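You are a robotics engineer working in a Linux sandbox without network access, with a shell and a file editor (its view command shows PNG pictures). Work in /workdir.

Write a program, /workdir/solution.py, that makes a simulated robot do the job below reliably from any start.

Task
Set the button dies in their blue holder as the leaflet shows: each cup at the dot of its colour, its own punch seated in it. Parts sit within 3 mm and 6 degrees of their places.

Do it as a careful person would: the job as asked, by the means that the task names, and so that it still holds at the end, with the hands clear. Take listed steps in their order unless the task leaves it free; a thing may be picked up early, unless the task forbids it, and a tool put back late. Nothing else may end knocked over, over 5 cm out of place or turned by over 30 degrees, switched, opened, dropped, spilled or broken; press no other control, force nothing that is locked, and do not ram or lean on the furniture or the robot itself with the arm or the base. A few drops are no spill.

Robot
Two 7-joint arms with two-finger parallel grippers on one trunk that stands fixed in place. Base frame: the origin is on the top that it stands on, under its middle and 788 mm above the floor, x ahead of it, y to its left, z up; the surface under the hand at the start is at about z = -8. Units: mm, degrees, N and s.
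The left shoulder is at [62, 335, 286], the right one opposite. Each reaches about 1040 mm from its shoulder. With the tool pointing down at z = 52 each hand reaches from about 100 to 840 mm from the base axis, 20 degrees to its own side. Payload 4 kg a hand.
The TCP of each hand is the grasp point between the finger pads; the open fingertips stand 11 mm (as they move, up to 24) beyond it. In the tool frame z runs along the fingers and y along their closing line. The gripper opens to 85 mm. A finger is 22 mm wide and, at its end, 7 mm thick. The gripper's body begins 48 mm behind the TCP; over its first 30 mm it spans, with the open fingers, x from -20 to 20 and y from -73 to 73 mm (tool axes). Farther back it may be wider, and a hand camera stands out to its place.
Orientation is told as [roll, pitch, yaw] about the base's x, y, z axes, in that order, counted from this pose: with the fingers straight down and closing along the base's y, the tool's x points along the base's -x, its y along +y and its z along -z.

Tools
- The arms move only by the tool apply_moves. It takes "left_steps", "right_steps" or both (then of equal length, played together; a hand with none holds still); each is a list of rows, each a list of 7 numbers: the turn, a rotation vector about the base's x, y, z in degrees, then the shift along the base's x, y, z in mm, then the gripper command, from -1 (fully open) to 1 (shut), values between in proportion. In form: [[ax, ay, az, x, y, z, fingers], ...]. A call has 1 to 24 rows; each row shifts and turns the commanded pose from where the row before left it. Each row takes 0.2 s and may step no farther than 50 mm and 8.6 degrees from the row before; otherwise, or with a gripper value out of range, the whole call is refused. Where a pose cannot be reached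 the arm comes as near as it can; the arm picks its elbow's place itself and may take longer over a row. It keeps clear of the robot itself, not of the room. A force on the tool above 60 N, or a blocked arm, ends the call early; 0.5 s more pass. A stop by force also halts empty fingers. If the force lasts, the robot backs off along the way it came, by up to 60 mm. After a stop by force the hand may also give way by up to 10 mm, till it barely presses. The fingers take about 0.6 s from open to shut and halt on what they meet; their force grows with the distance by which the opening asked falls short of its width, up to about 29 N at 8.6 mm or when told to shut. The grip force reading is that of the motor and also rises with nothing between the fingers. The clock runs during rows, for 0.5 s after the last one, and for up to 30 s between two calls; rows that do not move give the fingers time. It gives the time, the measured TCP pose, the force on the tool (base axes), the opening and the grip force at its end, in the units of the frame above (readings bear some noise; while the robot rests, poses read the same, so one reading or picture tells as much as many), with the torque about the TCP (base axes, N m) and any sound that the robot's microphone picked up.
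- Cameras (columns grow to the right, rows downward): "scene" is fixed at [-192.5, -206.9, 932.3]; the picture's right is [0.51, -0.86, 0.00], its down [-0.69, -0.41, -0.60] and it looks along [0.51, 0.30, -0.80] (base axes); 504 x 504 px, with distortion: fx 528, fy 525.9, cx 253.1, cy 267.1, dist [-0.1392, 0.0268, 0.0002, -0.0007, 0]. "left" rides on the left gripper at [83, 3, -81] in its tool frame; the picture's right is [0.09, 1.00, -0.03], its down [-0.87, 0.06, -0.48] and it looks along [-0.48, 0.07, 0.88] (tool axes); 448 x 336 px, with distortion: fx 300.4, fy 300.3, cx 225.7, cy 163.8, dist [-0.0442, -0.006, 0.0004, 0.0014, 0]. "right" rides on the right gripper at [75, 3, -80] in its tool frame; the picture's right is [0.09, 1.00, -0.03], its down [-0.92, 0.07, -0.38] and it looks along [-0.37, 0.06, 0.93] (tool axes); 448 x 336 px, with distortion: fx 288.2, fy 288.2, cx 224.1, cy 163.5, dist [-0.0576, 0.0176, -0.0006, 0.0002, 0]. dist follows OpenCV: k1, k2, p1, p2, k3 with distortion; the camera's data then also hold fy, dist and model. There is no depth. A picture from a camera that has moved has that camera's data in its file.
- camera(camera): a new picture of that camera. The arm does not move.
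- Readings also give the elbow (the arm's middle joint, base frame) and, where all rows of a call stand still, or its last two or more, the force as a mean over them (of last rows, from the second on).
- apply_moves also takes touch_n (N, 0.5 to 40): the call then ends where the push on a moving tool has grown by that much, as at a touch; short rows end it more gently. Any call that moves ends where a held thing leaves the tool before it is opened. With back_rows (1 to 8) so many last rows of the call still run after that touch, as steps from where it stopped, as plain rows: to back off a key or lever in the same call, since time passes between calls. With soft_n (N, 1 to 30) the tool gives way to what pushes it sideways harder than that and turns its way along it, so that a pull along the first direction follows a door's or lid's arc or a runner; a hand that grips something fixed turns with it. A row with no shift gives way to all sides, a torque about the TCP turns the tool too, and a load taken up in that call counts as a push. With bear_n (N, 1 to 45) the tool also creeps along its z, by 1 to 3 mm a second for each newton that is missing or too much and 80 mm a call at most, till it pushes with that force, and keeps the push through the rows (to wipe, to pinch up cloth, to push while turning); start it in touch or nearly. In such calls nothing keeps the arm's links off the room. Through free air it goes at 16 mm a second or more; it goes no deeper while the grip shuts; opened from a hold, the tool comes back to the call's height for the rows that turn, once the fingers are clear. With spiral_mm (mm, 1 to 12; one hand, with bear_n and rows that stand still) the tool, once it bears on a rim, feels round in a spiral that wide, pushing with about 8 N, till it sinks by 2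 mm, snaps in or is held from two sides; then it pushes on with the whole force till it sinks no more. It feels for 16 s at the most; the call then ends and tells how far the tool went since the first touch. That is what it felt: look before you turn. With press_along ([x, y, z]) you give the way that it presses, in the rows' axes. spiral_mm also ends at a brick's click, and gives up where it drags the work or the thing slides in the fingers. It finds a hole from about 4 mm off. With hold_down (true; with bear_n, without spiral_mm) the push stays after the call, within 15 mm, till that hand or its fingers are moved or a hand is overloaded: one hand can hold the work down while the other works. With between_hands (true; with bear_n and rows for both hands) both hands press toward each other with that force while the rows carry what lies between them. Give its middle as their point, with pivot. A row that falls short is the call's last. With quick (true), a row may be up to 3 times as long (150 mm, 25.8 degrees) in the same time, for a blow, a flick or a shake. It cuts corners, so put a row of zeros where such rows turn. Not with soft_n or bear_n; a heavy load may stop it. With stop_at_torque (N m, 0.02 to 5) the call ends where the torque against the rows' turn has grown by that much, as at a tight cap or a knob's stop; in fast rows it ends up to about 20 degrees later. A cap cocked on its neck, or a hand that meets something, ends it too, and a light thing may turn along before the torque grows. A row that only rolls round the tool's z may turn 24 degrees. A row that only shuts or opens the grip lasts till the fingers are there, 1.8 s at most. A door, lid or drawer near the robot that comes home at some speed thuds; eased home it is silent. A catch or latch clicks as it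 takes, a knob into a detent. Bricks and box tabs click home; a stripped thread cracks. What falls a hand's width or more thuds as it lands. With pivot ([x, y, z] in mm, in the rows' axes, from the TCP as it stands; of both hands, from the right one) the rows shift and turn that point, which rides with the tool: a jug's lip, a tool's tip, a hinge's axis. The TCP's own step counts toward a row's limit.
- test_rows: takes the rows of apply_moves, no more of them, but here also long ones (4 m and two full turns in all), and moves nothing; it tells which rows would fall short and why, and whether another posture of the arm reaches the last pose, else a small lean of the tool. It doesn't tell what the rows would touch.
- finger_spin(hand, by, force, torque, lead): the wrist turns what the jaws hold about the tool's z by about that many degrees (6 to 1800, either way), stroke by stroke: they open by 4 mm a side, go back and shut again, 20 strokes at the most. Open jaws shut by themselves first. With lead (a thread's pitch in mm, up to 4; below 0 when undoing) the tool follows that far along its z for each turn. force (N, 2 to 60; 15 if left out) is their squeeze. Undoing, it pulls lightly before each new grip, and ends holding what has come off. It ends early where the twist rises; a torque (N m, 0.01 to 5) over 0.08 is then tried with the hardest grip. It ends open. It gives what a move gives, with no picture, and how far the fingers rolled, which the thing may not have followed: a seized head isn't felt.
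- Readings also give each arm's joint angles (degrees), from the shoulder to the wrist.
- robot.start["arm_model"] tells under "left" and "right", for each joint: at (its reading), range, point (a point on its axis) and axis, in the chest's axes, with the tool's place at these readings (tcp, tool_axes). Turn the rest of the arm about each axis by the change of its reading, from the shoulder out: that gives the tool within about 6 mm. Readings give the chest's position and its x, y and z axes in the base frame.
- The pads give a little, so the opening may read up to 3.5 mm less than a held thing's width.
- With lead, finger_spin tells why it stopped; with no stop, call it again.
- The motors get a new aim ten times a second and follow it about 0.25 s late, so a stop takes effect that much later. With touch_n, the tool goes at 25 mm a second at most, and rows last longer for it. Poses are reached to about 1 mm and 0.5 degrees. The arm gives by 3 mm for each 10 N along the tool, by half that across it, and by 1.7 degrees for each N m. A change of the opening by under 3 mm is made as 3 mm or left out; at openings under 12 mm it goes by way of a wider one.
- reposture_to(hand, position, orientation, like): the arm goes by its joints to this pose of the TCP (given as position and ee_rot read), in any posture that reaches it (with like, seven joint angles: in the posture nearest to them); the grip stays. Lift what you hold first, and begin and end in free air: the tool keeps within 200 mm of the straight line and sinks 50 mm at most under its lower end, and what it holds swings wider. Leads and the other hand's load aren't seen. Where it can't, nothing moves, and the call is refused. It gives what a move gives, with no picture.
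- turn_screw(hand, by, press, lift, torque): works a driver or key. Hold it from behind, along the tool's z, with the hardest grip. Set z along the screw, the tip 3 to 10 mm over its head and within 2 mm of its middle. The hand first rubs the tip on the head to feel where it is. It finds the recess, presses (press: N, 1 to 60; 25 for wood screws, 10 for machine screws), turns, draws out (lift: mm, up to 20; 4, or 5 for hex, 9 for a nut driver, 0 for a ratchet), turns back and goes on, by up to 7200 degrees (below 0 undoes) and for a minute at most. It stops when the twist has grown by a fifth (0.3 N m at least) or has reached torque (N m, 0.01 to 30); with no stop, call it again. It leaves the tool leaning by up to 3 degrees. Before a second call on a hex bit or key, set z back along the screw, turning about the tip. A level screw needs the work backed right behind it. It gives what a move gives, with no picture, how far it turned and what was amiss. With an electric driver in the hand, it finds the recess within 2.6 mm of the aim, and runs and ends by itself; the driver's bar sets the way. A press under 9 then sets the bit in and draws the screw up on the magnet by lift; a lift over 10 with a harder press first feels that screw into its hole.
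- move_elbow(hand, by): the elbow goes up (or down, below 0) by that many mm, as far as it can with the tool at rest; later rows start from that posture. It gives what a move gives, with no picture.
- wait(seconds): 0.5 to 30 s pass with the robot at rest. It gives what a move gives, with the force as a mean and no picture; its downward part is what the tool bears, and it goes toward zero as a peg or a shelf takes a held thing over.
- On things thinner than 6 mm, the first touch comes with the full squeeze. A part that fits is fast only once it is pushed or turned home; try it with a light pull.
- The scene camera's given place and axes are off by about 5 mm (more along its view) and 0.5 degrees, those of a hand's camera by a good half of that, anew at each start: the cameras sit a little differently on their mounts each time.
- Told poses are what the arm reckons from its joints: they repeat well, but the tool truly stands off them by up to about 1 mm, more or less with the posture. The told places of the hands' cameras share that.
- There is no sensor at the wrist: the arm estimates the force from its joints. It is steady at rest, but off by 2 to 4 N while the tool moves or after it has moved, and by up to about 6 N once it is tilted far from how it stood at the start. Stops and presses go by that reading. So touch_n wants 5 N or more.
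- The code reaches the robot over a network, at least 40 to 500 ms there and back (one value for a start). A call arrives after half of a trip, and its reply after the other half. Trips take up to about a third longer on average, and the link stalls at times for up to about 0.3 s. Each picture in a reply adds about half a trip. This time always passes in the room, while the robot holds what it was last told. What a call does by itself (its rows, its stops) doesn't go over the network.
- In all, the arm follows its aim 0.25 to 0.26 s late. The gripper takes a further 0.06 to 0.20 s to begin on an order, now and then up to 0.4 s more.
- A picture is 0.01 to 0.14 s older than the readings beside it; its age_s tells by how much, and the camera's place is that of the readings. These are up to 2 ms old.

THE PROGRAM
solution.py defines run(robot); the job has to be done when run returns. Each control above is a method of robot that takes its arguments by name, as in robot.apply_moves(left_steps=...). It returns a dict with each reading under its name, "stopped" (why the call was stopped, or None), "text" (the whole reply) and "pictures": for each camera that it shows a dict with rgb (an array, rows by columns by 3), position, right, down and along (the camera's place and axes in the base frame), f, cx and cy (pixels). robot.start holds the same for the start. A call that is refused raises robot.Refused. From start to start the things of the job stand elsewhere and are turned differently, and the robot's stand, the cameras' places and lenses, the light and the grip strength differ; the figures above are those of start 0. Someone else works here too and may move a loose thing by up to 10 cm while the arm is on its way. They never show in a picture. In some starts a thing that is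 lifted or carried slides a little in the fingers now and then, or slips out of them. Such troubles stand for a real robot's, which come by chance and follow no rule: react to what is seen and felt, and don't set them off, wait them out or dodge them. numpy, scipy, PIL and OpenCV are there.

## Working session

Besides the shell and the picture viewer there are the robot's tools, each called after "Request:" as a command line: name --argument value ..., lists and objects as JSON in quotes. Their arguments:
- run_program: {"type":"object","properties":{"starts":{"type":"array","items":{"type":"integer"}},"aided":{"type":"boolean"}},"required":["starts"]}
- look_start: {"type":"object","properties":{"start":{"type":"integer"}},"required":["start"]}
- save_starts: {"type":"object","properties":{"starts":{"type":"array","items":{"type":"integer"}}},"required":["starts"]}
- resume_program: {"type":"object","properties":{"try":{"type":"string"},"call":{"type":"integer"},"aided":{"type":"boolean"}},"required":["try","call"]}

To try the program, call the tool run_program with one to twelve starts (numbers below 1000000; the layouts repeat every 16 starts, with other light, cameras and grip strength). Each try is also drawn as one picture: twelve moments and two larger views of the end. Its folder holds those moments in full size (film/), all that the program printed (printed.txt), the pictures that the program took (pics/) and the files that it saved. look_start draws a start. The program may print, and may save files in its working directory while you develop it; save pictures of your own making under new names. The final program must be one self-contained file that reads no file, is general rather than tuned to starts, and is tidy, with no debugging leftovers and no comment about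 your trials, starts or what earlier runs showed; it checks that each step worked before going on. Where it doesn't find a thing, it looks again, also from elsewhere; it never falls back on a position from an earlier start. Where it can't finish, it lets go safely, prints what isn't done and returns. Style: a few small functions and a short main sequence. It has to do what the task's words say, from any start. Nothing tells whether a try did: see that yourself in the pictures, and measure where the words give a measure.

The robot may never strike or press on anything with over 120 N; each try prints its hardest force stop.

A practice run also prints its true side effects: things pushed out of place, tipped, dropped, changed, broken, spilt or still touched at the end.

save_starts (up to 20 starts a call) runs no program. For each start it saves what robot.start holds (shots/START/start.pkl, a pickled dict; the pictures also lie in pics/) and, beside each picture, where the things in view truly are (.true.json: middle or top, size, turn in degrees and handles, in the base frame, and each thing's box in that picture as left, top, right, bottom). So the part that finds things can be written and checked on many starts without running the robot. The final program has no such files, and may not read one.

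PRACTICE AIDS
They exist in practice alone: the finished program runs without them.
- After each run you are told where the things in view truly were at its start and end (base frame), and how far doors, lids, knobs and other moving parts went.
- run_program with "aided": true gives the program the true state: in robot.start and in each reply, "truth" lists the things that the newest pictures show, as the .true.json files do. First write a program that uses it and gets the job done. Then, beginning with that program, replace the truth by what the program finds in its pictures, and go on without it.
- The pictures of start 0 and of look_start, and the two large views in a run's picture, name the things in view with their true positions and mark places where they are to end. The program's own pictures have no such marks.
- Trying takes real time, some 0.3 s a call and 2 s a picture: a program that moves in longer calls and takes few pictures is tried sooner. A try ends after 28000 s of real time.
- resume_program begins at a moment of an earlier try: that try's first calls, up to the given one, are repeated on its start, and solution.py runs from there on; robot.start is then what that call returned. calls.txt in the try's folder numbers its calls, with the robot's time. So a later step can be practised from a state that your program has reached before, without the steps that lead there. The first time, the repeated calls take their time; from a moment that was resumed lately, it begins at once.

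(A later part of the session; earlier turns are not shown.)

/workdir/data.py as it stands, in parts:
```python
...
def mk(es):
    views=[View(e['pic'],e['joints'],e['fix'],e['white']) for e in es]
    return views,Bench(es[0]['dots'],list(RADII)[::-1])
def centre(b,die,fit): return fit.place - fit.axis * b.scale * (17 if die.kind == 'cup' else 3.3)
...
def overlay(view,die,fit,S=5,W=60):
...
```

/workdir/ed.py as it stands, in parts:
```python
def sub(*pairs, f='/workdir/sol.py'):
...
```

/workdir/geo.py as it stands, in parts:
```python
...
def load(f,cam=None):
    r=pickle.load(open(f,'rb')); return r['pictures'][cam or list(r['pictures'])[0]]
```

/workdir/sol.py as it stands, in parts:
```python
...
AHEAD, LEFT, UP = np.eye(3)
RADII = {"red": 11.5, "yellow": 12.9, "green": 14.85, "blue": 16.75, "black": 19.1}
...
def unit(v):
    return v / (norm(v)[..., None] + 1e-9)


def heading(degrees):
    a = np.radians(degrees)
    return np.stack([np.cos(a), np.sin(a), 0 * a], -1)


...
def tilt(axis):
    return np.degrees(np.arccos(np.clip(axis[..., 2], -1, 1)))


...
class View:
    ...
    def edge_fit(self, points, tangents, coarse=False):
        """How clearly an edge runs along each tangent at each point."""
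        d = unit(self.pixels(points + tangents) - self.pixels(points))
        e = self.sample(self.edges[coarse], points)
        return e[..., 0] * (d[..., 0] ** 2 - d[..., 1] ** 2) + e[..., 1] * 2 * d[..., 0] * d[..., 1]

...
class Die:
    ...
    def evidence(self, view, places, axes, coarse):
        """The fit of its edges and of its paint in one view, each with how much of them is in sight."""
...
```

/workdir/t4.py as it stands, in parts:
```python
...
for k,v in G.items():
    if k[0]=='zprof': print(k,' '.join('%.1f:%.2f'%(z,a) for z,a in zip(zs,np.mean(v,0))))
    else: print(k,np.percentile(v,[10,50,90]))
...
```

```bash
cd /workdir && sed -n 480,1000p sol.py
```

```text
                              (-55, 30, 165, 25), (-55, -30, 165, 25), *[(0, 0, z, 45) for z in (120, 180, 245, WRIST)]])

    def read(self, name):
        return np.array(self.reply[f"{self.side}_{name}"], float)

    def joints(self):
        """A point and the axis of each joint as the arm stands."""
        rot, shift, joints = Rot.identity(), self.chest, []
        for angle, point, axis in zip(self.read("joint angles") - self.model["at"], self.model["point"], self.model["axis"]):
            joints.append((shift + rot.apply(point), rot.apply(axis)))
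            rot = rot * Rot.from_rotvec(angle * np.array(axis), degrees=True)
            shift = joints[-1][0] - rot.apply(point)
        return np.array(joints)

    def pose(self):
        told = Pose(self.read("position"), Rot.from_euler("xyz", self.read("ee_rot"), degrees=True))
        return Pose(offset_pose(told, self.joints(), self.errors[6:]).position, told.rot)

    def drift(self):
        return self.pose().position - self.read("position")

    def view(self):
        return View(self.robot.camera(camera=self.side)["pictures"][self.side], self.joints(), self.errors, self.white)

    def adopt(self, errors, white):
        drift, self.errors, self.white = self.drift(), errors, self.white * white
        self.aim = Pose(self.aim.position + self.drift() - drift, self.aim.rot)

    def twist(self, position, rot):
        """The hand's turn from the middle of the last joint's range."""
        return (yaw_of(rot) - bearing(position - self.shoulder)) % 360 - 180

    def excess(self, position, rot):
        """How far poses lie beyond the arm's easy reach: by its stretch, and by the wrist's angles with the elbow up."""
        reach = position + WRIST * rot.apply(UP) - self.shoulder
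        stretch = norm(reach)
        spread = np.arccos(((stretch ** 2 + FOREARM ** 2 - UPPER_ARM ** 2) / (2 * stretch * FOREARM)).clip(-1, 1))
        forearm = Rot.from_euler("ZY", np.c_[bearing(reach), tilt(unit(reach)) + np.degrees(spread) - 180], degrees=True)
        angles = (forearm.inv() * rot * turn(180)).as_euler("ZYZ", degrees=True)
        offsets = np.c_[stretch - 485, self.twist(position, rot), angles - [0, 62, 0]]
        return (abs(offsets) - [220, 153, 70, 42, 150]).clip(0) @ [1, 1, 2, 3, 1.5]

    def trace(self, stops, step, swing=6.8):
        """Small steps from the commanded pose through the stops, never past the last joint's end."""
        marks = [np.r_[position, lean_to(rot.apply(UP)), self.twist(position, rot) + 180 + bearing(position - self.shoulder)]
                 for position, rot in [self.aim, *stops]]
        legs = [np.linspace(a, b, int(max(norm((b - a)[:3]) / step, norm((b - a)[3:]) / swing)) + 2)[1:]
                for a, b in pairwise(marks)]
        path = np.vstack([marks[0], *legs])
        return Pose(path[:, :3], turn(path[:, 6], path[:, 3:6]))

    def rows(self, path):
        turns = (path.rot[1:] * path.rot[:-1].inv()).as_rotvec(degrees=True)
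        return np.c_[turns, np.diff(path.position, axis=0), np.full(len(turns), 1 - self.asked / 42.5)].tolist()

    def reaches(self, stops):
        return "short" not in self.robot.test_rows(**{f"{self.side}_steps": self.rows(self.trace(stops, 500, 45))})["text"]

    def play(self, rows, **options):
        """Run rows; False if they were stopped."""
        self.reply = self.robot.apply_moves(**{f"{self.side}_steps": rows}, **options)
        if self.reply["stopped"]:
            self.aim = self.pose()
        if self.load and self.read("opening") < 5:
            self.load.place, self.load.seen, self.load, self.aim = self.read("position"), False, None, self.pose()
            raise Trouble("it slipped out of the fingers")
        return not self.reply["stopped"]

    def go(self, *stops, step=45, **options):
        """Move through the stops; False if the hand did not get to the last one."""
        rows, drift = self.rows(self.trace(stops, step)), self.drift()
        played = all(self.play(rows[i:i + 24], **options) for i in range(0, len(rows), 24))
        now, goal = self.pose(), Pose(stops[-1][0] + self.drift() - drift, stops[-1][1])
        there = played and norm(now.position - goal.position) < 5 and (now.rot * goal.rot.inv()).magnitude() < 0.05
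        self.aim = Pose(0.75 * goal.position + 0.25 * now.position, goal.rot) if there else now
        return there

    def shift(self, by, **options):
        return self.go((self.aim.position + by, self.aim.rot), **options)

    def jaws(self, opening):
        self.asked = opening
        self.play([[0] * 6 + [1 - opening / 42.5]])

    def raise_elbow(self):
        """Bring the elbow back up if it has drifted to one side."""
        if abs(self.joints()[3, 1, 2]) > 0.35:
            self.reply = self.robot.move_elbow(hand=self.side, by=200)

    def gaps(self, bench, poses, opening, but=None):
        """For each thing in the way and each of the poses, the room that the hand leaves."""
        fingers = finger_balls(np.broadcast_to(opening, len(poses.position)))
        balls = np.concatenate([fingers, np.broadcast_to(self.body, (len(fingers), *self.body.shape))], 1)
        points = poses.position[:, None] + balls[..., :3] @ poses.rot.inv().as_matrix()
        return (bench.gaps(points, but) - balls[..., 3]).min(2)

    def strain(self, bench, poses, opening, but=None):
        """How awkward each of the poses is: infinite where it is out of reach or the hand has no room."""
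        lean, excess = tilt(poses.rot.apply(UP)), self.excess(poses.position + 40 * UP, poses.rot)
        able = (excess < 15) & (lean < 62)
        strain = np.where(able, abs((yaw_of(poses.rot) - bench.yaw - 90 * self.own_side + 180) % 360 - 180) / 30, np.inf)
        if able.any():
            gaps = self.gaps(bench, Pose(poses.position[able], poses.rot[able]), opening[able], but)
            strain[able] += np.where(gaps.min(0) > 2, (8 - gaps).clip(0).sum(0), np.inf)
        return strain + excess + lean / 5

    def room(self, bench, path, height):
        """The room that the hand and its load leave to each thing along a path raised to a height."""
        path = raised(path, height)
        room = self.gaps(bench, path, max(self.asked, self.read("opening")), self.load).min(1)
        if self.load:
            load = path.position[:, None] + self.hull @ path.rot.inv().as_matrix()
            room = np.minimum(room, bench.gaps(load, self.load).min((1, 2)))
        return room

    def travel(self, bench, *stops, step=45):
        """Rise just high enough and pass through or over the stops; False if they are out of reach."""
        path, heights = self.trace(stops, 8), bench.origin[2] + np.arange(30, 200, 5)
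        wanted = np.minimum(14, self.room(bench, path, heights[-1]) - 1)
        height = next(height for height in heights if (self.room(bench, path, height) > wanted).all())
        stops = [raised(stop, height) for stop in stops]
        risen = height < self.aim.position[2] + 1 or self.go(raised(self.aim, height), step=step)
        there = risen and self.go(*stops, step=step)
        if not there and self.reply["stopped"]:
            raise Trouble("the arm was stopped on its way")
        return there

    def look(self, bench, target, yaw, distance, lean=(0, 0, 0)):
        """A view of the target from about this yaw, distance and lean of the hand, as far as reach and room allow."""
        changes = np.array(list(product((0, -20, 20, -45, 45), (0, 25, 60), *[range(-30, 31, 6)] * 2, [0])))
        rots = turn(yaw + changes[:, 0], lean + changes[:, 2:])
        poses = Pose(target - rots.apply(self.eye + (distance + changes[:, 1:2]) * self.gaze), rots)
        costs = norm(changes * [0.7, 0.3, 1, 1, 0]) + 3 * self.excess(*poses)
        if bench:
            costs += 5 * (25 - self.gaps(bench, poses, 85).min(0)).clip(0)
        pose = Pose(poses.position[costs.argmin()], rots[int(costs.argmin())])
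        if bench:
            self.travel(bench, pose)
        else:
            self.go(pose)
        return self.view()

    def look_around(self, bench, target, distance, lean=0):
        """Views of the target from three sides, with the hand leaning toward its own side."""
        self.asked = 85
        self.raise_elbow()
        return [self.look(bench, target, bench.yaw + yaw * self.own_side, distance, -lean * self.own_side * heading(bench.yaw))
                for yaw in (-10, 200, 95)]

    def park(self):
        """Go up and out to its own side."""
        self.shift(max(0, 300 - self.aim.position[2]) * UP)
        stops = [Pose(np.array([330, y * self.own_side, z]), turn(yaw * self.own_side))
                 for y, z, yaw in ((150, 330, 120), (550, 420, 180))]
        self.go(*stops[int(self.aim.position[1] * self.own_side > 150):])


# Finding

def find_holder(arm, bench=None):
    """The holder's dots and their colours, looked for from several places."""
    height = bench.origin[2] if bench else BOARD_SIZE[2] + HOLDER_SIZE[2] - 8
    for x, y in ((270, 40), (330, 40), (210, 40), (270, 170), (270, -100)):
        centre = np.array([x, y, height])
        view = arm.look(bench, centre, 0, 330)
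        dots = find_dots(view, centre)
        if dots is not None:
            return view, dots
    raise Trouble("the holder is not to be seen")


def measure_holder(arm, tries=3):
    """Measure the holder's dots from several sides, and the arm's errors by them. Gives the dots and their colours."""
    view, dots = find_holder(arm)
    rough = Bench(dots, dot_colours(view, dots))
    views = [view, *arm.look_around(rough, rough.spot(0, -30 * arm.own_side), 260, 15),
             *arm.look_around(rough, rough.spot(0, 40 * arm.own_side, 15), 180, -22)]
    try:
        errors, dots = calibrate(views, dots)
    except Trouble:
        if tries > 1:
            return measure_holder(arm, tries - 1)
        raise
    arm.adopt(errors, label_white(views, dots))
    return dots, rough.colours


def survey(arm, bench, kind):
    """Find the loose dies of one kind where they stand beside the holder."""
    field = bench.spot(0, FIELD[kind])
    views = arm.look_around(bench, field, 270)
    bench.note_collars(views, field)
    for die in bench.dies:
        if die.kind == kind:
            any(bench.note(die, views, fit) for fit in die.search(views, bench.spots(field), UP[None]))


def find_die(arm, bench, die):
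    """Find a die, standing or fallen: where it was last, else all over the bench. Close views have to confirm it."""
    leans = ((0, 360), (30, 40), (58, 20), (90, 18), (127, 24), (180, 360))
    axes = np.array([turn(0, lean * heading(way)).apply(UP) for lean, step in leans for way in range(0, 360, step)])
    elsewhere = [bench.spot(ahead, left) for ahead, left in product((0, -130), (-220, 0, 220))]
    for centre in [np.r_[die.place[:2], bench.origin[2]], *sorted(elsewhere, key=lambda spot: norm(spot - die.place))]:
        views = arm.look_around(bench, centre, 240)
        bench.follow_holder(views, centre)
        bench.note_collars(views, centre)
        if any(bench.note(die, views, fit) for fit in die.search(views, bench.spots(centre), axes)):
            views = arm.look_around(bench, die.place, 170)
            if bench.note(die, views, die.fit(views, die.place, die.axis)):
                return
    raise Trouble("it is not to be seen")


# Handling

def side_holds(die):
    """The ways to hold a die across one of its cylinders without meeting the others."""
    pitches = [0] + [sign * pitch for pitch in (*range(5, 60, 5), *range(60, 181, 15)) for sign in (-1, 1)]
    for i, (radius, bottom, top) in enumerate(die.solids):
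        balls = finger_balls(2 * radius)
        for pitch, aside, station in product(pitches, (0, -5, 5), np.arange(bottom + 0.7, top + 4, 2)):
            rot = turn(0, pitch * LEFT)
            tcp = station * UP + aside * AHEAD + PAD * rot.apply(UP)
            line = rot.inv().apply(np.arange(bottom, top, 0.5)[:, None] * UP - tcp)
            contact = 0.5 * ((abs(line[:, 0]) < 9.5) & (line[:, 2] > -23)).sum()
            room = (solid_distance(tcp + rot.apply(balls[:, :3]), np.delete(die.solids, i, 0)) - balls[:, 3]).min()
            if contact > 6 and room > 2 and (aside == 0 or abs(pitch) > 25):
                yield 8 * (i > 0) + abs(aside) - 1.5 * min(contact, 15), pitch * LEFT, tcp, 2 * radius


def end_holds(die):
    """The ways to hold a lying die by its two ends."""
    bottom, top = die.solids[:, 1].min(), die.solids[:, 2].max()
    for aside in (0, -4, 4, -8, 8):
        yield 15 + abs(aside), 90 * AHEAD, np.array([aside, -PAD, (bottom + top) / 2]), top - bottom


def holds(die):
    """A table of all holds on a die, each with a wide and with a narrow opening to come down with."""
    rows = [(cost + extra, lean, tcp, width, width + play)
            for cost, lean, tcp, width in (*side_holds(die), *end_holds(die)) for play, extra in ((18, 0), (8, 8))]
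    return Hold(*map(np.array, zip(*rows)))


class Options:
    """The hand's poses for every hold on a die at one place, at every spin about its axis, and their strains."""

    def __init__(self, arm, bench, die, ways, place, axis):
        self.spins = 24
        frames = turn(bearing(axis) + bench.yaw * (axis[2] == 1) + np.tile(np.arange(0, 360, 15), len(ways.cost)), lean_to(axis))
        ways = Hold(*[np.repeat(column, self.spins, 0) for column in ways])
        self.poses = Pose(place + frames.apply(ways.tcp), frames * turn(0, ways.lean))
        self.strains = arm.strain(bench, self.poses, ways.opening, die).reshape(-1, self.spins)
        self.arm, self.place, self.axis = arm, place, axis

    def shun(self, pose, strain):
        """Add to the strain of a pose and of its like."""
        alike = (norm(self.poses.position - pose.position) < 20) & ((self.poses.rot * pose.rot.inv()).magnitude() < 0.15)
        self.strains[alike.reshape(self.strains.shape)] += strain

    def best(self, hold):
        """The easiest pose for a hold if the arm reaches it. If not, it and its like are struck off."""
        i = int(hold * self.spins + self.strains[hold].argmin())
        pose = Pose(self.poses.position[i], self.poses.rot[i])
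        if self.arm.reaches([(pose.position + 55 * UP, pose.rot), pose]):
            return pose
        self.shun(pose, np.inf)
        return None


def goals(arm, bench, die, ways):
    """Where to take a die, best first: to its seat, upright onto the board, or to lie so that it can be righted."""
    spots, upright = bench.free_spots(die), []
    for place in [bench.seat(die), *die.resting(spots, UP)]:
        upright.append(Options(arm, bench, die, ways, place, UP))
        yield upright[-1]
    righting = np.min([goal.strains for goal in upright], (0, 2)) < np.inf
    lying = [Options(arm, bench, die, ways, die.resting(spot, axis), axis)
             for spot in spots[::2] for axis in heading(bench.yaw + np.arange(60, 301, 30))]
    yield from sorted(lying, key=lambda goal: -np.isfinite(goal.strains[righting]).sum())


def plan(arm, bench, die):
    """A hold, the hand's poses for taking the die and for putting it down, and the die's place and axis then."""
    ways = holds(die)
    start = Options(arm, bench, die, ways, die.place, die.axis)
    for pose in die.tried:
        start.shun(pose, 25)
    for end in goals(arm, bench, die, ways):
        while (costs := ways.cost + start.strains.min(1) + end.strains.min(1)).min() < np.inf:
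            take = start.best(costs.argmin())
            put = take and end.best(costs.argmin())
            if put:
                return Hold(*[column[costs.argmin()] for column in ways]), take, put, end.place, end.axis
        if start.strains.min() == np.inf:
            break
    raise Trouble("the fingers cannot get at it")


def pick(arm, bench, die, hold, pose):
    """See that the die is still there, and grip it."""
    offset = pose.position - die.place
    arm.asked = hold.opening
    if not arm.travel(bench, (pose.position + 60 * pose.rot.apply(UP), pose.rot)):
        raise Trouble("the arm does not reach it")
    views = [arm.view()]
    if not bench.note(die, views, die.shift_fit(views, die.place, die.axis)):
        raise Trouble("it is not where it was")
    arm.go((die.place + offset + 30 * UP, pose.rot))
    if not arm.go((die.place + offset, pose.rot), step=5, touch_n=8) and norm(arm.aim.position - die.place - offset) > 3:
        raise Trouble("the fingers met something")
    arm.jaws(0)
    if abs(arm.read("opening") - hold.width) > 3.5:
        raise Trouble("the fingers did not get it")
    now = arm.pose()
    arm.load, die.seated = die, False
    arm.held = now.rot.inv().apply(die.place - now.position)
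    arm.held[1] = -pose.rot.inv().apply(offset)[1]
    arm.hull = arm.held + now.rot.inv().apply(die.hull(0, die.axis))
    if not arm.shift(20 * UP, step=5, touch_n=15):
        arm.load = None
        raise Trouble("it does not come up")


def carry(arm, bench, pose):
    """Take the held die to over the pose, along the front of the holder rather than over the seated dies."""
    way = heading(bench.yaw + 90)
    first, last = [(stop.position - bench.origin) @ way / bench.scale for stop in (arm.aim, pose)]
    lane = [bench.spot(-62, left) for left in (np.clip(first, -150, 150), last)] if abs(first - last) > 30 else []
    if not arm.travel(bench, *[(spot - pose.rot.apply(arm.held), pose.rot) for spot in lane], pose, step=20):
        raise Trouble("the arm does not reach its place")


def lower(arm, place):
    """Lower the held die onto a place until it touches; how far above the place it stopped."""
    goal = place - arm.aim.rot.apply(arm.held)
    arm.shift((goal - arm.aim.position) * [1, 1, 0], step=20)
    arm.go((goal - 5 * UP, arm.aim.rot), step=2.5, touch_n=6)
    return arm.pose().position[2] - goal[2]


def insert(arm, bench, die):
    """Put the held die into its seat; False if it will not go in."""
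    for spiral in (3, 5):
        hover = arm.aim
        view = arm.view()
        if not bench.follow_holder([view], bench.seat(die)):
            bench.move_holder(find_holder(arm, bench)[1])
            arm.travel(bench, (bench.seat(die) - hover.rot.apply(arm.held), hover.rot), step=20)
            continue
        slides = np.arange(-2, 14, 0.5)
        now = arm.pose()
        slid = slides[die.match([view], now.position + now.rot.apply(arm.held) - slides[:, None] * UP, UP).argmax()]
        high = lower(arm, bench.seat(die))
        if high - slid > 4:
            arm.play([[0] * 6 + [1]] * 2, bear_n=8, spiral_mm=spiral, press_along=[0, 0, -1])
            arm.aim = arm.pose()
            arm.shift(-8 * UP, step=2, touch_n=5)
            high = (arm.aim.position + arm.aim.rot.apply(arm.held) - bench.seat(die))[2]
        print('INSERT', die.name, 'slid', slid, 'high %.1f' % high)
        if high - slid <= 4:
            return True
        arm.go(hover, step=10)
    return False


def release(arm, opening):
    """Open the fingers and lift them clear."""
    arm.load = None
    arm.jaws(opening)
    arm.shift(55 * UP, step=15)


def move(arm, bench, die):
    """Take a die to its seat, or a step nearer to it, and see whether it is there."""
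    arm.raise_elbow()
    hold, take, put, place, axis = plan(arm, bench, die)
    die.tried.append(take)
    to_seat = norm(place - bench.seat(die)) < 1
    pick(arm, bench, die, hold, take)
    carry(arm, bench, put)
    if to_seat and insert(arm, bench, die):
        place = bench.seat(die)
    elif to_seat:
        raise Trouble("it will not go in")
    else:
        lower(arm, place)
    die.place, die.axis = place, axis
    release(arm, hold.opening)
    views = [arm.view()]
    if to_seat and bench.follow_holder(views, place):
        bench.note(die, views, die.shift_fit(views, bench.seat(die), UP))


def let_go(arm, bench):
    """After a trouble: put down what is still held, and lift the hand clear."""
    if arm.load:
        die = arm.load
        try:
            for spot in bench.free_spots(die)[:1]:
                arm.travel(bench, (spot - arm.aim.rot.apply(arm.held), arm.aim.rot), step=20)
            die.place = bench.floor(arm.aim.position + arm.aim.rot.apply(arm.held))
            die.place = die.place + lower(arm, die.place) * UP
        except Trouble as trouble:
            print(f"{die.name}: {trouble}")
    release(arm, max(arm.asked, min(85, float(arm.read("opening")) + 12 * (arm.asked == 0))))


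def set_die(arm, bench, die):
    for attempt in range(6):
        try:
            if attempt or not die.seen:
                find_die(arm, bench, die)
            if not die.seated:
                move(arm, bench, die)
        except Trouble as trouble:
            print(f"{die.name}: {trouble}")
            let_go(arm, bench)
        if die.seated:
            return


def check_holder(arm, bench, dies):
    """Look at the holder from three sides and see which of the dies are truly seated."""
    views = arm.look_around(bench, bench.holder().position + 30 * UP, 270)
    if not bench.follow_holder(views, bench.holder().position):
        bench.move_holder(find_holder(arm, bench)[1])
    for die in dies:
        bench.note(die, views, die.fit(views, die.place, die.axis))


def set_dies(arm, bench, dies):
    """Seat the dies, those nearest to the front of the holder first, so that none is carried over another."""
    for _ in range(3):
        for die in sorted(dies, key=lambda die: norm(die.place - bench.spot(-62, 0.6 * FIELD[die.kind]))):
            if not die.seated:
                set_die(arm, bench, die)
        check_holder(arm, bench, dies)
        if all(die.seated for die in dies):
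            break
    arm.park()


def run(robot):
    left, right, dies = Arm(robot, "left"), Arm(robot, "right"), []
    try:
        left.park()
        bench = Bench(*measure_holder(right))
        dies, cups, punches = bench.dies, bench.dies[:5], bench.dies[5:]
        survey(right, bench, "punch")
        survey(right, bench, "cup")
        set_dies(right, bench, cups)
        left.go((np.array([320, 150, 330]), turn(60)))
        bench.move_holder(measure_holder(left)[0])
        survey(left, bench, "punch")
        set_dies(left, bench, [punch for cup, punch in zip(cups, punches) if cup.seated])
    except (Trouble, robot.Refused) as trouble:
        print(f"Stopped: {trouble}")
    missing = [die.name for die in dies if not die.seated] if dies else ["all dies"]
    print("Not seated: " + ", ".join(missing) if missing else "All cups and punches are seated.")
```

```bash
cd /workdir && cat dev.py drop.py ed.py brief.sh; ls; ls runs
```

```text
# ---- development harness ----
import sys, pickle, time, traceback
np.set_printoptions(suppress=True, precision=1, linewidth=200)
LOG = []; T = {}; NOW = ['']
def _truth(r):
    t = r.get('truth')
    if t: T.update({k['name']: k for k in (t['things'] if isinstance(t, dict) else t)})
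def _wrap(owner, name, after=None, before=None):
    f = getattr(owner, name) if owner else globals()[name]
    def g(*a, **k):
        if before: before(*a, **k)
        r = f(*a, **k)
        if after: after(r, *a, **k)
        return r
    if owner: setattr(owner, name, g)
    else: globals()[name] = g
def _view(s):
    r = s.robot.camera(camera=s.side); _truth(r)
    name = '/'.join(f.name for f in traceback.extract_stack()[-4:-1] if f.name not in ('g', 'look', 'look_around', 'move')) + ' ' + NOW[0]
    LOG.append(dict(name=name, side=s.side, pic=r['pictures'][s.side], truth=dict(T), fix=s.errors, joints=s.joints(), white=s.white, pos=s.pose().position, rot=s.pose().rot.as_matrix(), held=getattr(s, 'held', None), dots=B[0].dots if B else None, calls=N[0]))
    print('  pic', len(LOG) - 1, name); N[0] += 1
    return View(r['pictures'][s.side], s.joints(), s.errors, s.white)
Arm.view = _view; B = []; N = [0]
def _played(ok, s, rows, **k):
    r = s.reply; N[0] += 1
    if r['clock'] > CAP: raise SystemExit('time cap')
    print('    ', s.side[0], 't', r['clock'], len(rows), k or '', s.read('position'), s.read('ee_rot'), 'F', s.read('force'), 'o', s.read('opening'), 'J', s.read('joint angles').astype(int), (r['stopped'] or '')[:110], [l[:120] for l in r['text'].split('\n') if 'sound' in l or 'reach' in l or 'heard' in l] or '')
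_wrap(Arm, 'play', _played)
_wrap(Arm, 'go', lambda ok, s, *st, **k: ok or 'touch_n' in k or print('  SHORT', st[-1][0], s.read('position')))
_wrap(Arm, 'reaches', lambda ok, s, st: ok or print('  unreachable', st[-1][0], st[-1][1].as_euler('xyz', degrees=True)))
def _noted(ok, b, die, views, fit):
    t = T.get(die.name + ' die'); c = fit.place - fit.axis * b.scale * (17 if die.kind == 'cup' else 3.3)
    refit = Die.fit if len(views) > 1 else Die.shift_fit
    r = max((refit(o, views, fit.place, fit.axis).score, o.name) for o in b.dies if o is not die) if fit.score > .18 else (0, '')
    if ok or fit.score > .18 or len(views) == 1: print('  NOTE', die.name, len(views), 'ok' if ok else 'NO', 'seated' if die.seated else '', '%.2f rival %.2f %s' % (fit.score, *r), fit.place, 'tilt %.0f az %.0f' % (tilt(fit.axis), bearing(fit.axis)), 'offseat', fit.place - b.seat(die), t and ('err', c - t['centre'], 'truetilt', t['tilt']))
_wrap(Bench, 'note', _noted)
_wrap(Bench, '__init__', lambda r, s, *a: B.insert(0, s))
_wrap(Bench, 'move_holder', None, lambda s, d: print('  holder', (d - s.dots)[[0, 4]].ravel()))
_wrap(Bench, 'follow_holder', lambda ok, *a: ok or print('  HOLDER NOT FOLLOWED'))
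_wrap(None, 'calibrate', lambda r, *a: print('CAL', r[0], r[1][[0, 4]].ravel()))
_wrap(None, 'set_die', None, lambda a, b, d: (NOW.__setitem__(0, d.name), print('==', d.name, 'cpu %.0f' % time.process_time())))
_wrap(None, 'plan', lambda r, a, b, d: print('  PLAN', d.name, 'lean', r[0].lean, r[0].tcp, 'w %.1f %.1f' % r[0][3:], 'take', r[1].rot.as_euler('xyz', degrees=True), 'put', r[2].rot.as_euler('xyz', degrees=True), 'goal', r[3], r[4], 'SEAT' if norm(r[3] - b.seat(d)) < 1 else 'SPOT'))
_wrap(None, 'lower', lambda r, *a: print('  TOUCH %.1f' % r))
_wrap(Bench, 'note_collars', lambda r, b, *a: print('  collars', np.array(b.collars).round().tolist()))
_wrap(Arm, 'raise_elbow', None, lambda s: abs(s.joints()[3, 1, 2]) > .35 and print('  ELBOW', s.read('joint angles'), s.read('position')))
CAP = 1700
_run = run
def run(robot):
    out = sys.stdout; sys.stdout = open('out.txt', 'w', 1); _truth(robot.start)
    try: _run(robot)
    except BaseException: print(traceback.format_exc())
    finally:
        pickle.dump(LOG, open('log.pkl', 'wb')); sys.stdout = out
        print(''.join(l[:100] for l in open('out.txt') if not l.startswith((' ', '==', 'CAL', 'INSERT')))[-600:], 'cpu %.0f' % time.process_time())
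# ---- development only: drop dies on purpose to practise the recovery ----
_carry = carry; DROPPED = set(); RNG = []
def carry(arm, bench, pose):
    die = arm.load
    if not RNG: RNG.append(np.random.default_rng(int(abs(arm.robot.start['left_position'][0]) * 10)))
    rng = RNG[0]
    if die.name in DROPPED or DROPPED.add(die.name) or rng.random() > PDROP: return _carry(arm, bench, pose)
    go = arm.go
    def dropping(*stops, step=45, **k):
        if len(stops) == 1: return go(*stops, step=step, **k)
        arm.go = go
        path = arm.trace(stops, step); rows = arm.rows(path); n = rng.integers(1, len(rows) + 1); rows = rows[:n]
        a = rng.uniform(-60, 60); w = path.rot[int(n)].apply(heading(90 + a)) * 8
        rows += [[*w, 0, 0, 3, 1]] * int(rng.integers(1, 4) if die.kind == 'cup' else rng.integers(3, 7))
        o = 1 - (float(arm.read('opening')) + 14) / 42.5; v = rng.uniform(-8, 8, 2)
        rows += [[0, 0, 0, *v, 2, o]] * 2 + [[0, 0, 0, 0, 0, 5, o]] * 2
        arm.load = None
        for i in range(0, len(rows), 24): arm.play(np.array(rows[i:i + 24]).tolist())
        arm.load = die; print('DROP', die.name); arm.jaws(0)
    arm.go = dropping
    try: _carry(arm, bench, pose)
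    finally: arm.go = go
PDROP = 0.4
def sub(*pairs, f='/workdir/sol.py'):
    s=open(f).read()
    for a,b in zip(pairs[::2],pairs[1::2]):
        if isinstance(a,tuple):
            assert s.count(a[0])==1,(s.count(a[0]),a[0]);i=s.index(a[0]);j=s.index(a[1],i+1) if a[1] else len(s);s=s[:i]+b+s[j:]
        else:
            assert s.count(a)==1,(s.count(a),a);s=s.replace(a,b)
    open(f,'w').write(s)
#!/bin/bash
# brief.sh file from to
sed -n "${2:-1},${3:-99999}p" $1 | grep -vE '^     |  pic |  holder' | sed -e "s/('err', array(/err /; s/), 'truetilt',/ tt/" | tr -s ' ' | cut -c1-${W:-190}
aided.py
brief.sh
cal.pkl
data.py
dev.py
drop.py
dump.py
dumpi.py
e1.py
e2.py
e3.py
e4.py
e5.py
ed.py
ev.py
exp1.py
fits.pkl
fix0.npy
geo.py
lib.py
mkset.py
pics
runs
s1.pkl
s2.pkl
shots
sol.py
sol_v1.py
solution.py
start0
t1.py
t10.py
t11.py
t12.py
t13.py
t2.py
t3.py
t30.py
t31.py
t32.py
t33.py
t34.py
t35.py
t36.py
t37.py
t4.py
t5.py
t6.py
t7.py
t8.py
t9.py
tr.py
up.py
v
vis.py
003_start0
004_start0
005_start0
006_start2
006_start8
007_start18
007_start19
007_start20
007_start21
007_start25
007_start26
007_start27
007_start28
008_start18
008_start2
009_start19
009_start2
010_start0
010_start19
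010_start20
010_start21
011_start19
011_start20
012_start0
013_start0
014_start10
014_start12
014_start20
014_start21
```

```bash
cd /workdir && cat data.py mkset.py ev.py t33.py dumpi.py
```

```text
import pickle,numpy as np,re
import sol
from sol import *
np.set_printoptions(suppress=True, precision=2, linewidth=200)
def triplets(run,pat='find_die',limit=999):
    L=pickle.load(open(f'runs/{run}/log.pkl','rb'))[:limit]
    i=0
    while i+2<len(L):
        if all(re.search(pat,e['name']) and e['name']==L[i]['name'] and 'find_holder' not in e['name'] for e in L[i:i+3]):
            yield i,L[i:i+3]; i+=3
        else: i+=1
def mk(es):
    views=[View(e['pic'],e['joints'],e['fix'],e['white']) for e in es]
    return views,Bench(es[0]['dots'],list(RADII)[::-1])
def centre(b,die,fit): return fit.place - fit.axis * b.scale * (17 if die.kind == 'cup' else 3.3)
FALLEN = np.array([turn(0, lean * heading(way)).apply(UP) for lean, step in ((30, 40), (58, 20), (90, 18), (127, 24), (180, 360)) for way in range(0, 360, step)])
def overlay(view,die,fit,S=5,W=60):
    c=view.pixels(fit.place-fit.axis*(17 if die.kind=='cup' else 4))
    im=cv2.resize(cv2.getRectSubPix(view.rgb,(W,W),tuple(map(float,c))),None,fx=S,fy=S,interpolation=cv2.INTER_CUBIC).clip(0,255).astype('u1')[...,::-1].copy()
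    sight=unit(view.position-fit.place);ac=unit(np.cross(fit.axis,sight));F=np.stack([np.cross(ac,fit.axis),ac,fit.axis]);a=int(np.degrees(np.arccos(fit.axis@sight)))
    P=fit.place+die.outline@F
    e=view.edge_fit(P[None],(die.tangents@F)[None])[0]
    for p,w,q in zip(view.pixels(P),die.outline_weights[a],e):
        if w>0: cv2.circle(im,tuple(int(x) for x in (p-c+W/2)*S),2,(0,255,0) if q>.25 else (0,255,255) if q>.05 else (0,0,255),-1)
    cv2.putText(im,'%.2f a%d'%((e*die.outline_weights[a]).sum(),a),(3,15),0,.5,(255,255,255),1)
    return im
from data import *
import sys
out=[]
for run in sys.argv[2:]:
    seen=set()
    for i,es in triplets(run,'find_die|survey|check_holder',limit=60 if run=='010_start19' else 999):
        views,b=mk(es);T=es[-1]['truth']
        for die in b.dies:
            t=T.get(die.name+' die')
            if not t or es[0]['truth'].get(die.name+' die',{}).get('centre')!=t['centre']: continue
            c=np.array(t['centre'],float)
            target=es[0]['name'].endswith(die.name) and 'find_die' in es[0]['name']
            if not all(v.shows(c) for v in views) or ('find_die' in es[0]['name'] and not target): continue
            key=(die.name,tuple(c),round(es[1]['pos'][2]/40),es[1]['side'])
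            if key in seen: continue
            seen.add(key)
            if t['tilt']<5: fit=die.fit(views,c+UP*b.scale*(17 if die.kind=='cup' else 3.3),UP)
            else:
                ax=np.array([turn(0,t['tilt']*heading(w)).apply(UP) for w in range(0,360,18)])
                fit=die.search(views,b.floor(c+grid(20,2.5).reshape(-1,3)),ax)[0]
            e=norm(centre(b,die,fit)-c)
            if e<4: out.append((run,i,die.colour,die.kind,tuple(fit)))
            else: print('skip',run,i,die.name,t['tilt'],e,fit.score)
pickle.dump(out,open(sys.argv[1],'wb'));print(len(out))
from data import *
import sys,itertools
S=sum((pickle.load(open(f,'rb')) for f in sys.argv[3:] or ('s1.pkl','s2.pkl')),[])
SIG,PW=float(sys.argv[1]),float(sys.argv[2])
oi=Die.__init__
def ni(s,*a):
    oi(s,*a)
    if SIG:
        sights = heading(np.arange(181))[:, None, None, [1, 2, 0]]
        d=norm(np.cross(s.outline[:,None]-s.outline,sights))
        w=s.outline_weights
        w=w/((np.exp(-(d/SIG)**2)*w[:,None]).sum(2)+.01)
        s.outline_weights=w/w.sum(1,keepdims=True)
def match(self, views, places, axes, coarse=False):
    edges, length, paint, area = sum(self.evidence(view, places, axes, coarse) for view in views)
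    return edges / length.clip(min(len(views), 2)) * (1-PW + PW * (paint + 0.25) / (area + 0.5))
if PW: Die.__init__=ni;Die.match=match
res=[];cache={}
for (run,i),g in itertools.groupby(S,key=lambda x:x[:2]):
    if run not in cache: cache={run:pickle.load(open(f'runs/{run}/log.pkl','rb'))};b=None
    es=cache[run][i:i+3]
    views=[View(e['pic'],e['joints'],e['fix'],e['white']) for e in es]
    b=b or mk(es)[1]
    for _,_,col,kind,fit in g:
        if kind=='cup' and es[0]['side']=='left' and 'check' in es[0]['name']: continue
        die=next(d for d in b.dies if d.name==f'{col} {kind}')
        f=die.fit(views,*fit[1:])
        r=max((o.fit(views,f.place,f.axis).score,o.name) for o in b.dies if o is not die and abs(RADII[o.colour]-RADII[col])<2.5)
        res.append((kind+('_up' if tilt(f.axis)<6 else '_fallen'),f.score,f.score-r[0],run,i,die.name,r[1]))
print('sig',SIG,'pw',PW)
for k in sorted({r[0] for r in res}):
    a=np.array([r[1:3] for r in res if r[0]==k]);print(' ',k,len(a),'score',np.percentile(a[:,0],[0,5,50]),'margin',np.percentile(a[:,1],[0,5,15,50]))
print('  worst',[(round(float(r[1]),2),round(float(r[2]),2),r[3][4:],*r[4:]) for r in sorted(res,key=lambda r:r[2])[:4]])
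from data import *
import time,sys
class R:
    start=pickle.load(open('shots/0/start.pkl','rb'))
    def test_rows(**k): return {'text':''}
arms={'cup':Arm(R,'right'),'punch':Arm(R,'left')}
CUPS=[(-85,178),(-87,247),(-28,212),(27,175),(30,248)]
CUPS=[(-56,189),(-58,262),(1,222),(58,185),(61,258)]
PUN=[(55,-186),(12,-223),(45,-279),(-93,-198),(-65,-257)]
seed=int(sys.argv[1])
for n in range(seed,seed+int(sys.argv[2])):
    rng=np.random.default_rng(n)
    c=np.array([rng.uniform(230,320),rng.uniform(-14,112),40]);yaw=rng.uniform(-12,12)
    dots=c+turn(yaw).apply(np.array([[-24.5,11.4+y,0] for y in np.linspace(-100.9,100.9,5)]))
    b=Bench(dots,list(RADII)[::-1]);kind='cup' if n%3 else 'punch'
    for d,p in zip(b.dies,[*rng.permutation(CUPS),*rng.permutation(PUN)]):
        d.seen=True; d.place=d.resting(b.floor(b.spot(*p)),UP); d.home=b.floor(d.place)
    die=b.dies[rng.integers(5)+5*(kind=='punch')]
    for d in b.dies:
        if d is not die and (d.kind==kind and rng.random()<.5 or d.kind=='cup'!=kind): d.place=b.seat(d);d.seated=True
        if d.kind=='cup' and (d.seated or d is die): b.collars.append(d.home+17*UP)
    while True:
        t=rng.choice([90,90,90,180] if kind=='cup' else [90,90,127,180]);die.axis=turn(0,t*heading(rng.uniform(0,360))).apply(UP)
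        p=die.home+rng.normal(0,35,3) if rng.random()<.6 else b.spot(rng.uniform(-130,60),rng.uniform(-130,130))
        die.place=die.resting(b.floor(p),die.axis)
        if b.gaps(die.hull(die.place,die.axis),die).min()>-.5: break
    rel=turn(-yaw).apply(die.place-b.origin)
    msg=f'{n} {die.name} holder {c[:2].round()} at {rel.round()} tilt {t} az {bearing(die.axis):.0f}:';t0=time.time()
    for step in range(6):
        try: h,take,put,place,axis=plan(arms[kind],b,die)
        except Trouble: msg+=' FAIL';break
        seat=norm(place-b.seat(die))<1
        msg+=f' [{tilt(take.rot.apply(UP)):.0f}/{tilt(put.rot.apply(UP)):.0f} '+('seat' if seat else 'stand' if axis[2]>.9 else 'lay%.0f'%bearing(axis))+']'
        if seat: break
        die.place=place+rng.normal(0,3,3)*[1,1,0];die.axis=axis if axis[2]>.9 else turn(rng.normal(0,7)).apply(axis)
    else: msg+=' LOOP'
    print(msg,'%.0fs'%(time.time()-t0),flush=True)
import sys,pickle,cv2,numpy as np
L=pickle.load(open(sys.argv[1],'rb'));s=float(sys.argv[4]);cols=int(sys.argv[5])
ims=[]
for i in eval(sys.argv[2]):
    e=L[i]
    im=cv2.resize(e['pic']['rgb'][...,::-1].copy(),None,fx=s,fy=s,interpolation=cv2.INTER_CUBIC)
    cv2.putText(im,'%d %s'%(i,e['name']),(5,15),0,.5,(0,0,255),1);ims.append(im)
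h=max(i.shape[0] for i in ims); w=max(i.shape[1] for i in ims)
M=np.zeros(((len(ims)+cols-1)//cols*h,cols*w,3),np.uint8)
for k,i in enumerate(ims): M[k//cols*h:k//cols*h+i.shape[0],k%cols*w:k%cols*w+i.shape[1]]=i
cv2.imwrite(sys.argv[3],M)
```

```bash
cd /workdir && cat > t38.py <<'EOF'
from data import *
S=sum((pickle.load(open(f,'rb')) for f in ('s1.pkl','s2.pkl')),[])
S=[s for s in S if s[3]=='punch' and 30<tilt(s[4][2])<150]
print(len(S))
rows=[];cache={}
for run,i,col,kind,fit in S[:6]:
    if run not in cache: cache={run:pickle.load(open(f'runs/{run}/log.pkl','rb'))}
    views,b=mk(cache[run][i:i+3]);die=next(d for d in b.dies if d.name==f'{col} {kind}')
    f=die.fit(views,*fit[1:]);print(run,i,die.name,f.score,tilt(f.axis),[die.evidence(v,f.place[None],f.axis,False).ravel() for v in views])
    rows.append(np.hstack([overlay(v,die,f,S=4,W=70) for v in views]))
while len(rows)%2: rows.append(rows[0]*0)
cv2.imwrite('v/fp.png',np.vstack([np.hstack(rows[i:i+2]) for i in range(0,len(rows),2)]))
EOF
python t38.py
```

```text
6
014_start20 84 yellow punch 0.21480371926460107 95.66325280482194 [array([0.23, 1.  , 4.92, 5.04]), array([0.18, 1.  , 4.63, 4.77]), array([0.24, 1.  , 3.17, 3.31])]
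014_start20 87 yellow punch 0.24170538770598454 96.26891885709745 [array([0.24, 1.  , 5.04, 5.09]), array([0.22, 1.  , 5.  , 5.06]), array([0.27, 1.  , 3.84, 3.89])]
014_start20 92 yellow punch 0.19631282470077602 98.12716344109467 [array([0.21, 1.  , 5.01, 5.08]), array([0.12, 1.  , 3.8 , 3.89]), array([0.27, 1.  , 4.97, 5.09])]
014_start20 95 yellow punch 0.24429827329347126 91.14576283702917 [array([0.22, 1.  , 4.85, 4.89]), array([0.23, 1.  , 4.35, 4.39]), array([0.29, 1.  , 4.85, 4.89])]
014_start10 106 green punch 0.14907785523286582 93.4308933029722 [array([0.19, 1.  , 3.16, 4.31]), array([0.14, 1.  , 5.04, 5.09]), array([0.16, 1.  , 2.46, 3.8 ])]
014_start10 127 green punch 0.22969110952405197 93.44662693437921 [array([0.29, 1.  , 3.65, 4.87]), array([0.17, 1.  , 4.68, 4.81]), array([0.26, 1.  , 4.13, 4.39])]
```

View /workdir/v/fp.png

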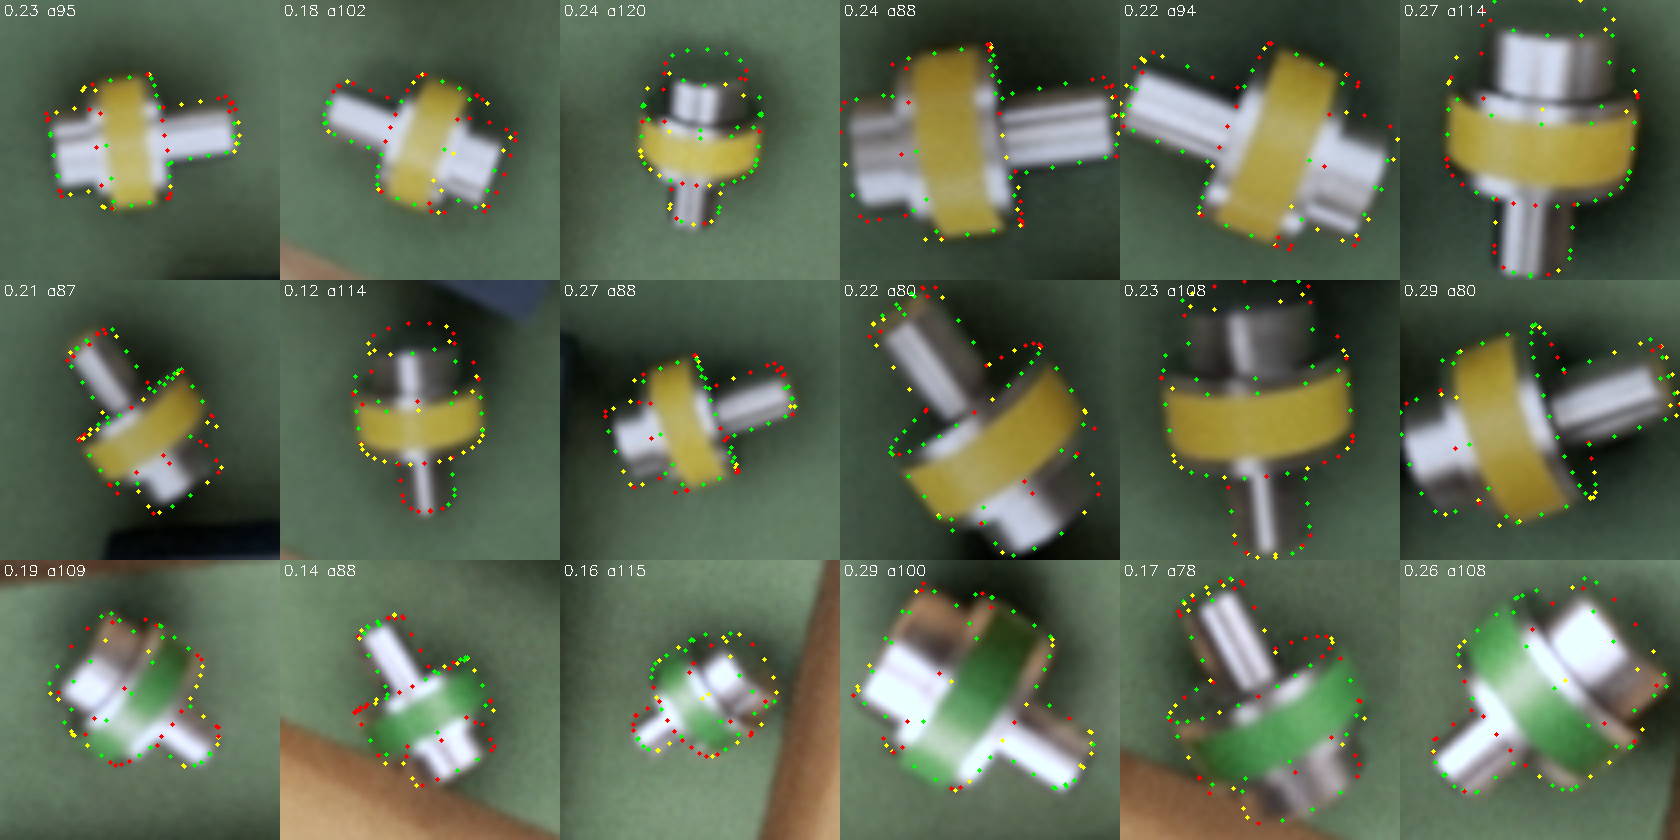

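```bash
cd /workdir && cat > t39.py <<'EOF'
from data import *
S=sum((pickle.load(open(f,'rb')) for f in ('s1.pkl','s2.pkl')),[])
for K in ('punch','cup'):
  SS=[s for s in S if s[3]==K and 30<tilt(s[4][2])<150]
  cache={};zs=np.arange(-24,4,.5);acc=[]
  for run,i,col,kind,fit in SS[:14]:
    if run not in cache: cache={run:pickle.load(open(f'runs/{run}/log.pkl','rb'))}
    es=cache[run][i:i+3]
    views,b=mk(es);die=next(d for d in b.dies if d.name==f'{col} {kind}')
    f=die.fit(views,*fit[1:])
    c=np.array(es[-1]['truth'][die.name+' die']['centre'])
    print(die.name,b.scale,(centre(b,die,f)-c)@f.axis,es[-1]['truth'][die.name+' die'].get('size'))
    for v in views:
        sight=unit(v.position-f.place);ac=unit(np.cross(f.axis,sight));F=np.stack([np.cross(ac,f.axis),ac,f.axis])
        ring=heading(np.arange(-60,61,10))
        P=f.place+(b.scale*(RADII[col]*ring+zs[:,None,None]*UP))@F
        acc.append(v.edge_fit(P,np.cross(UP,ring)@F).mean(1))
  print(' '.join('%.1f:%.2f'%x for x in zip(zs,np.mean(acc,0))))
EOF
python t39.py
```

```text
yellow punch 1.057344192514527 -0.040616743779063096 [27.0, 27.0, 38.0]
yellow punch 1.057344192514527 -0.1837809896130892 [27.0, 27.0, 38.0]
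yellow punch 1.057344192514527 -1.145814522022185 [27.0, 27.0, 38.0]
yellow punch 1.057344192514527 0.14734148259556526 [27.0, 27.0, 38.0]
green punch 0.9816142494561948 0.32518678868641965 [29.0, 29.0, 37.0]
green punch 0.9816142494561948 -0.24076502568783412 [29.0, 29.0, 37.0]
-24.0:0.04 -23.5:0.05 -23.0:0.06 -22.5:0.05 -22.0:0.03 -21.5:0.01 -21.0:0.00 -20.5:-0.00 -20.0:-0.02 -19.5:-0.04 -19.0:-0.08 -18.5:-0.12 -18.0:-0.15 -17.5:-0.17 -17.0:-0.17 -16.5:-0.17 -16.0:-0.16 -15.5:-0.13 -15.0:-0.08 -14.5:-0.01 -14.0:0.07 -13.5:0.08 -13.0:0.04 -12.5:0.06 -12.0:0.17 -11.5:0.30 -11.0:0.35 -10.5:0.28 -10.0:0.15 -9.5:0.02 -9.0:-0.09 -8.5:-0.17 -8.0:-0.21 -7.5:-0.24 -7.0:-0.24 -6.5:-0.23 -6.0:-0.19 -5.5:-0.14 -5.0:-0.06 -4.5:0.05 -4.0:0.17 -3.5:0.27 -3.0:0.29 -2.5:0.21 -2.0:0.11 -1.5:0.06 -1.0:0.12 -0.5:0.21 0.0:0.23 0.5:0.15 1.0:0.04 1.5:-0.05 2.0:-0.10 2.5:-0.12 3.0:-0.12 3.5:-0.11
red cup 1.0076751603985727 0.47083113054261977 [23.0, 23.0, 34.0]
red cup 1.007675160398751 0.3116576607554039 [23.0, 23.0, 34.0]
green cup 1.0351718092494413 0.6805695654336399 [31.0, 31.0, 35.0]
green cup 1.0351718092523727 1.4068617152700764 [31.0, 31.0, 35.0]
red cup 1.0351718092554874 1.0217602033123157 [24.0, 24.0, 35.0]
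red cup 1.0351718092584188 1.0708827256192974 [24.0, 24.0, 35.0]
red cup 1.0373388940795865 0.17416817801850815 [24.0, 24.0, 35.0]
red cup 1.0373388940795865 1.1302028666754484 [24.0, 24.0, 35.0]
red cup 1.002765221528068 -1.1091372092767862 [23.0, 23.0, 34.0]
red cup 1.002765221528068 -0.9537655821244239 [23.0, 23.0, 34.0]
black cup 1.0027652215284228 -0.2573031769948648 [38.0, 38.0, 34.0]
black cup 1.0027652215286003 -1.0681995790723358 [38.0, 38.0, 34.0]
red cup 1.0027652217332297 -0.06607763630623899 [23.0, 23.0, 34.0]
red cup 1.0027652217332297 0.1727485490473 [23.0, 23.0, 34.0]
-24.0:-0.13 -23.5:-0.14 -23.0:-0.15 -22.5:-0.16 -22.0:-0.15 -21.5:-0.12 -21.0:-0.06 -20.5:0.04 -20.0:0.17 -19.5:0.26 -19.0:0.22 -18.5:0.08 -18.0:-0.01 -17.5:0.03 -17.0:0.19 -16.5:0.37 -16.0:0.44 -15.5:0.35 -15.0:0.20 -14.5:0.04 -14.0:-0.08 -13.5:-0.16 -13.0:-0.22 -12.5:-0.24 -12.0:-0.25 -11.5:-0.24 -11.0:-0.22 -10.5:-0.16 -10.0:-0.08 -9.5:0.06 -9.0:0.22 -8.5:0.38 -8.0:0.44 -7.5:0.36 -7.0:0.18 -6.5:0.01 -6.0:-0.11 -5.5:-0.18 -5.0:-0.22 -4.5:-0.23 -4.0:-0.25 -3.5:-0.25 -3.0:-0.25 -2.5:-0.24 -2.0:-0.19 -1.5:-0.10 -1.0:0.05 -0.5:0.23 0.0:0.34 0.5:0.32 1.0:0.23 1.5:0.12 2.0:0.04 2.5:0.02 3.0:0.02 3.5:0.03
```

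```bash
cd /workdir && cp sol.py sol_v2.py && python - <<'EOF'
from ed import sub
sub("""rims = [(r, 0, 28), (r - 3.3, 0, 16), (r, -7.5, 10), (r, -16.7, 12), (r, -19, 10), (5.2, -34, 8)]""",
"""rims = [(r, 0, 28), (r - 3.3, 0, 16), (r, -7.9, 12), (r, -16.2, 12), (r, -19.2, 10), (5.2, -34, 8)]""",
"""rims = [(r, 0, 28), (5.6, 14.8, 8), (4.4, 15.8, 10), (r, -11.5, 12), (r, -13.5, 10), (r - 4.3, -21.7, 12)]""",
"""rims = [(r, 0, 28), (5.6, 14.8, 8), (4.4, 15.8, 10), (r, -3.2, 14), (r, -11.2, 16), (r - 4.3, -22, 12)]""")
EOF
(python ev.py 0 0.4 > e_a.txt &  python ev.py 2.5 0.4 > e_b.txt; wait); cat e_a.txt e_b.txt
cp sol.py sol_new.py; cp sol_v2.py sol.py; python ev.py 0 0.4; cp sol_new.py sol.py
```

```text
sig 0.0 pw 0.4
  cup_fallen 43 score [0.24 0.27 0.31] margin [0.03 0.04 0.09 0.14]
  cup_up 97 score [0.25 0.28 0.34] margin [-0.02  0.03  0.08  0.12]
  punch_fallen 6 score [0.17 0.18 0.25] margin [0.05 0.06 0.07 0.1 ]
  punch_up 119 score [0.32 0.38 0.45] margin [0.08 0.13 0.15 0.18]
  worst [(0.27, -0.02, 'start21', 35, 'green cup', 'blue cup'), (0.29, 0.0, 'start21', 38, 'green cup', 'blue cup'), (0.28, 0.01, 'start12', 100, 'green cup', 'blue cup'), (0.27, 0.02, 'start12', 83, 'green cup', 'blue cup')]
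sig 2.5 pw 0.4
  cup_fallen 42 score [0.24 0.28 0.32] margin [0.05 0.05 0.12 0.14]
  cup_up 98 score [0.24 0.27 0.33] margin [-0.03  0.02  0.06  0.11]
  punch_fallen 6 score [0.17 0.19 0.26] margin [0.04 0.05 0.08 0.1 ]
  punch_up 119 score [0.35 0.38 0.46] margin [0.11 0.15 0.17 0.21]
  worst [(0.26, -0.03, 'start21', 35, 'green cup', 'blue cup'), (0.26, -0.02, 'start12', 83, 'green cup', 'blue cup'), (0.28, 0.0, 'start21', 38, 'green cup', 'blue cup'), (0.27, 0.01, 'start12', 100, 'green cup', 'blue cup')]
sig 0.0 pw 0.4
  cup_fallen 42 score [0.22 0.26 0.3 ] margin [0.01 0.02 0.09 0.13]
  cup_up 98 score [0.25 0.29 0.34] margin [-0.03  0.02  0.09  0.13]
  punch_fallen 6 score [0.15 0.17 0.22] margin [0.04 0.05 0.06 0.09]
  punch_up 119 score [0.32 0.38 0.44] margin [0.08 0.11 0.13 0.17]
  worst [(0.27, -0.03, 'start21', 35, 'green cup', 'blue cup'), (0.28, 0.0, 'start10', 70, 'green cup', 'blue cup'), (0.31, 0.01, 'start19', 57, 'green cup', 'blue cup'), (0.3, 0.01, 'start12', 14, 'red cup', 'red punch')]
```

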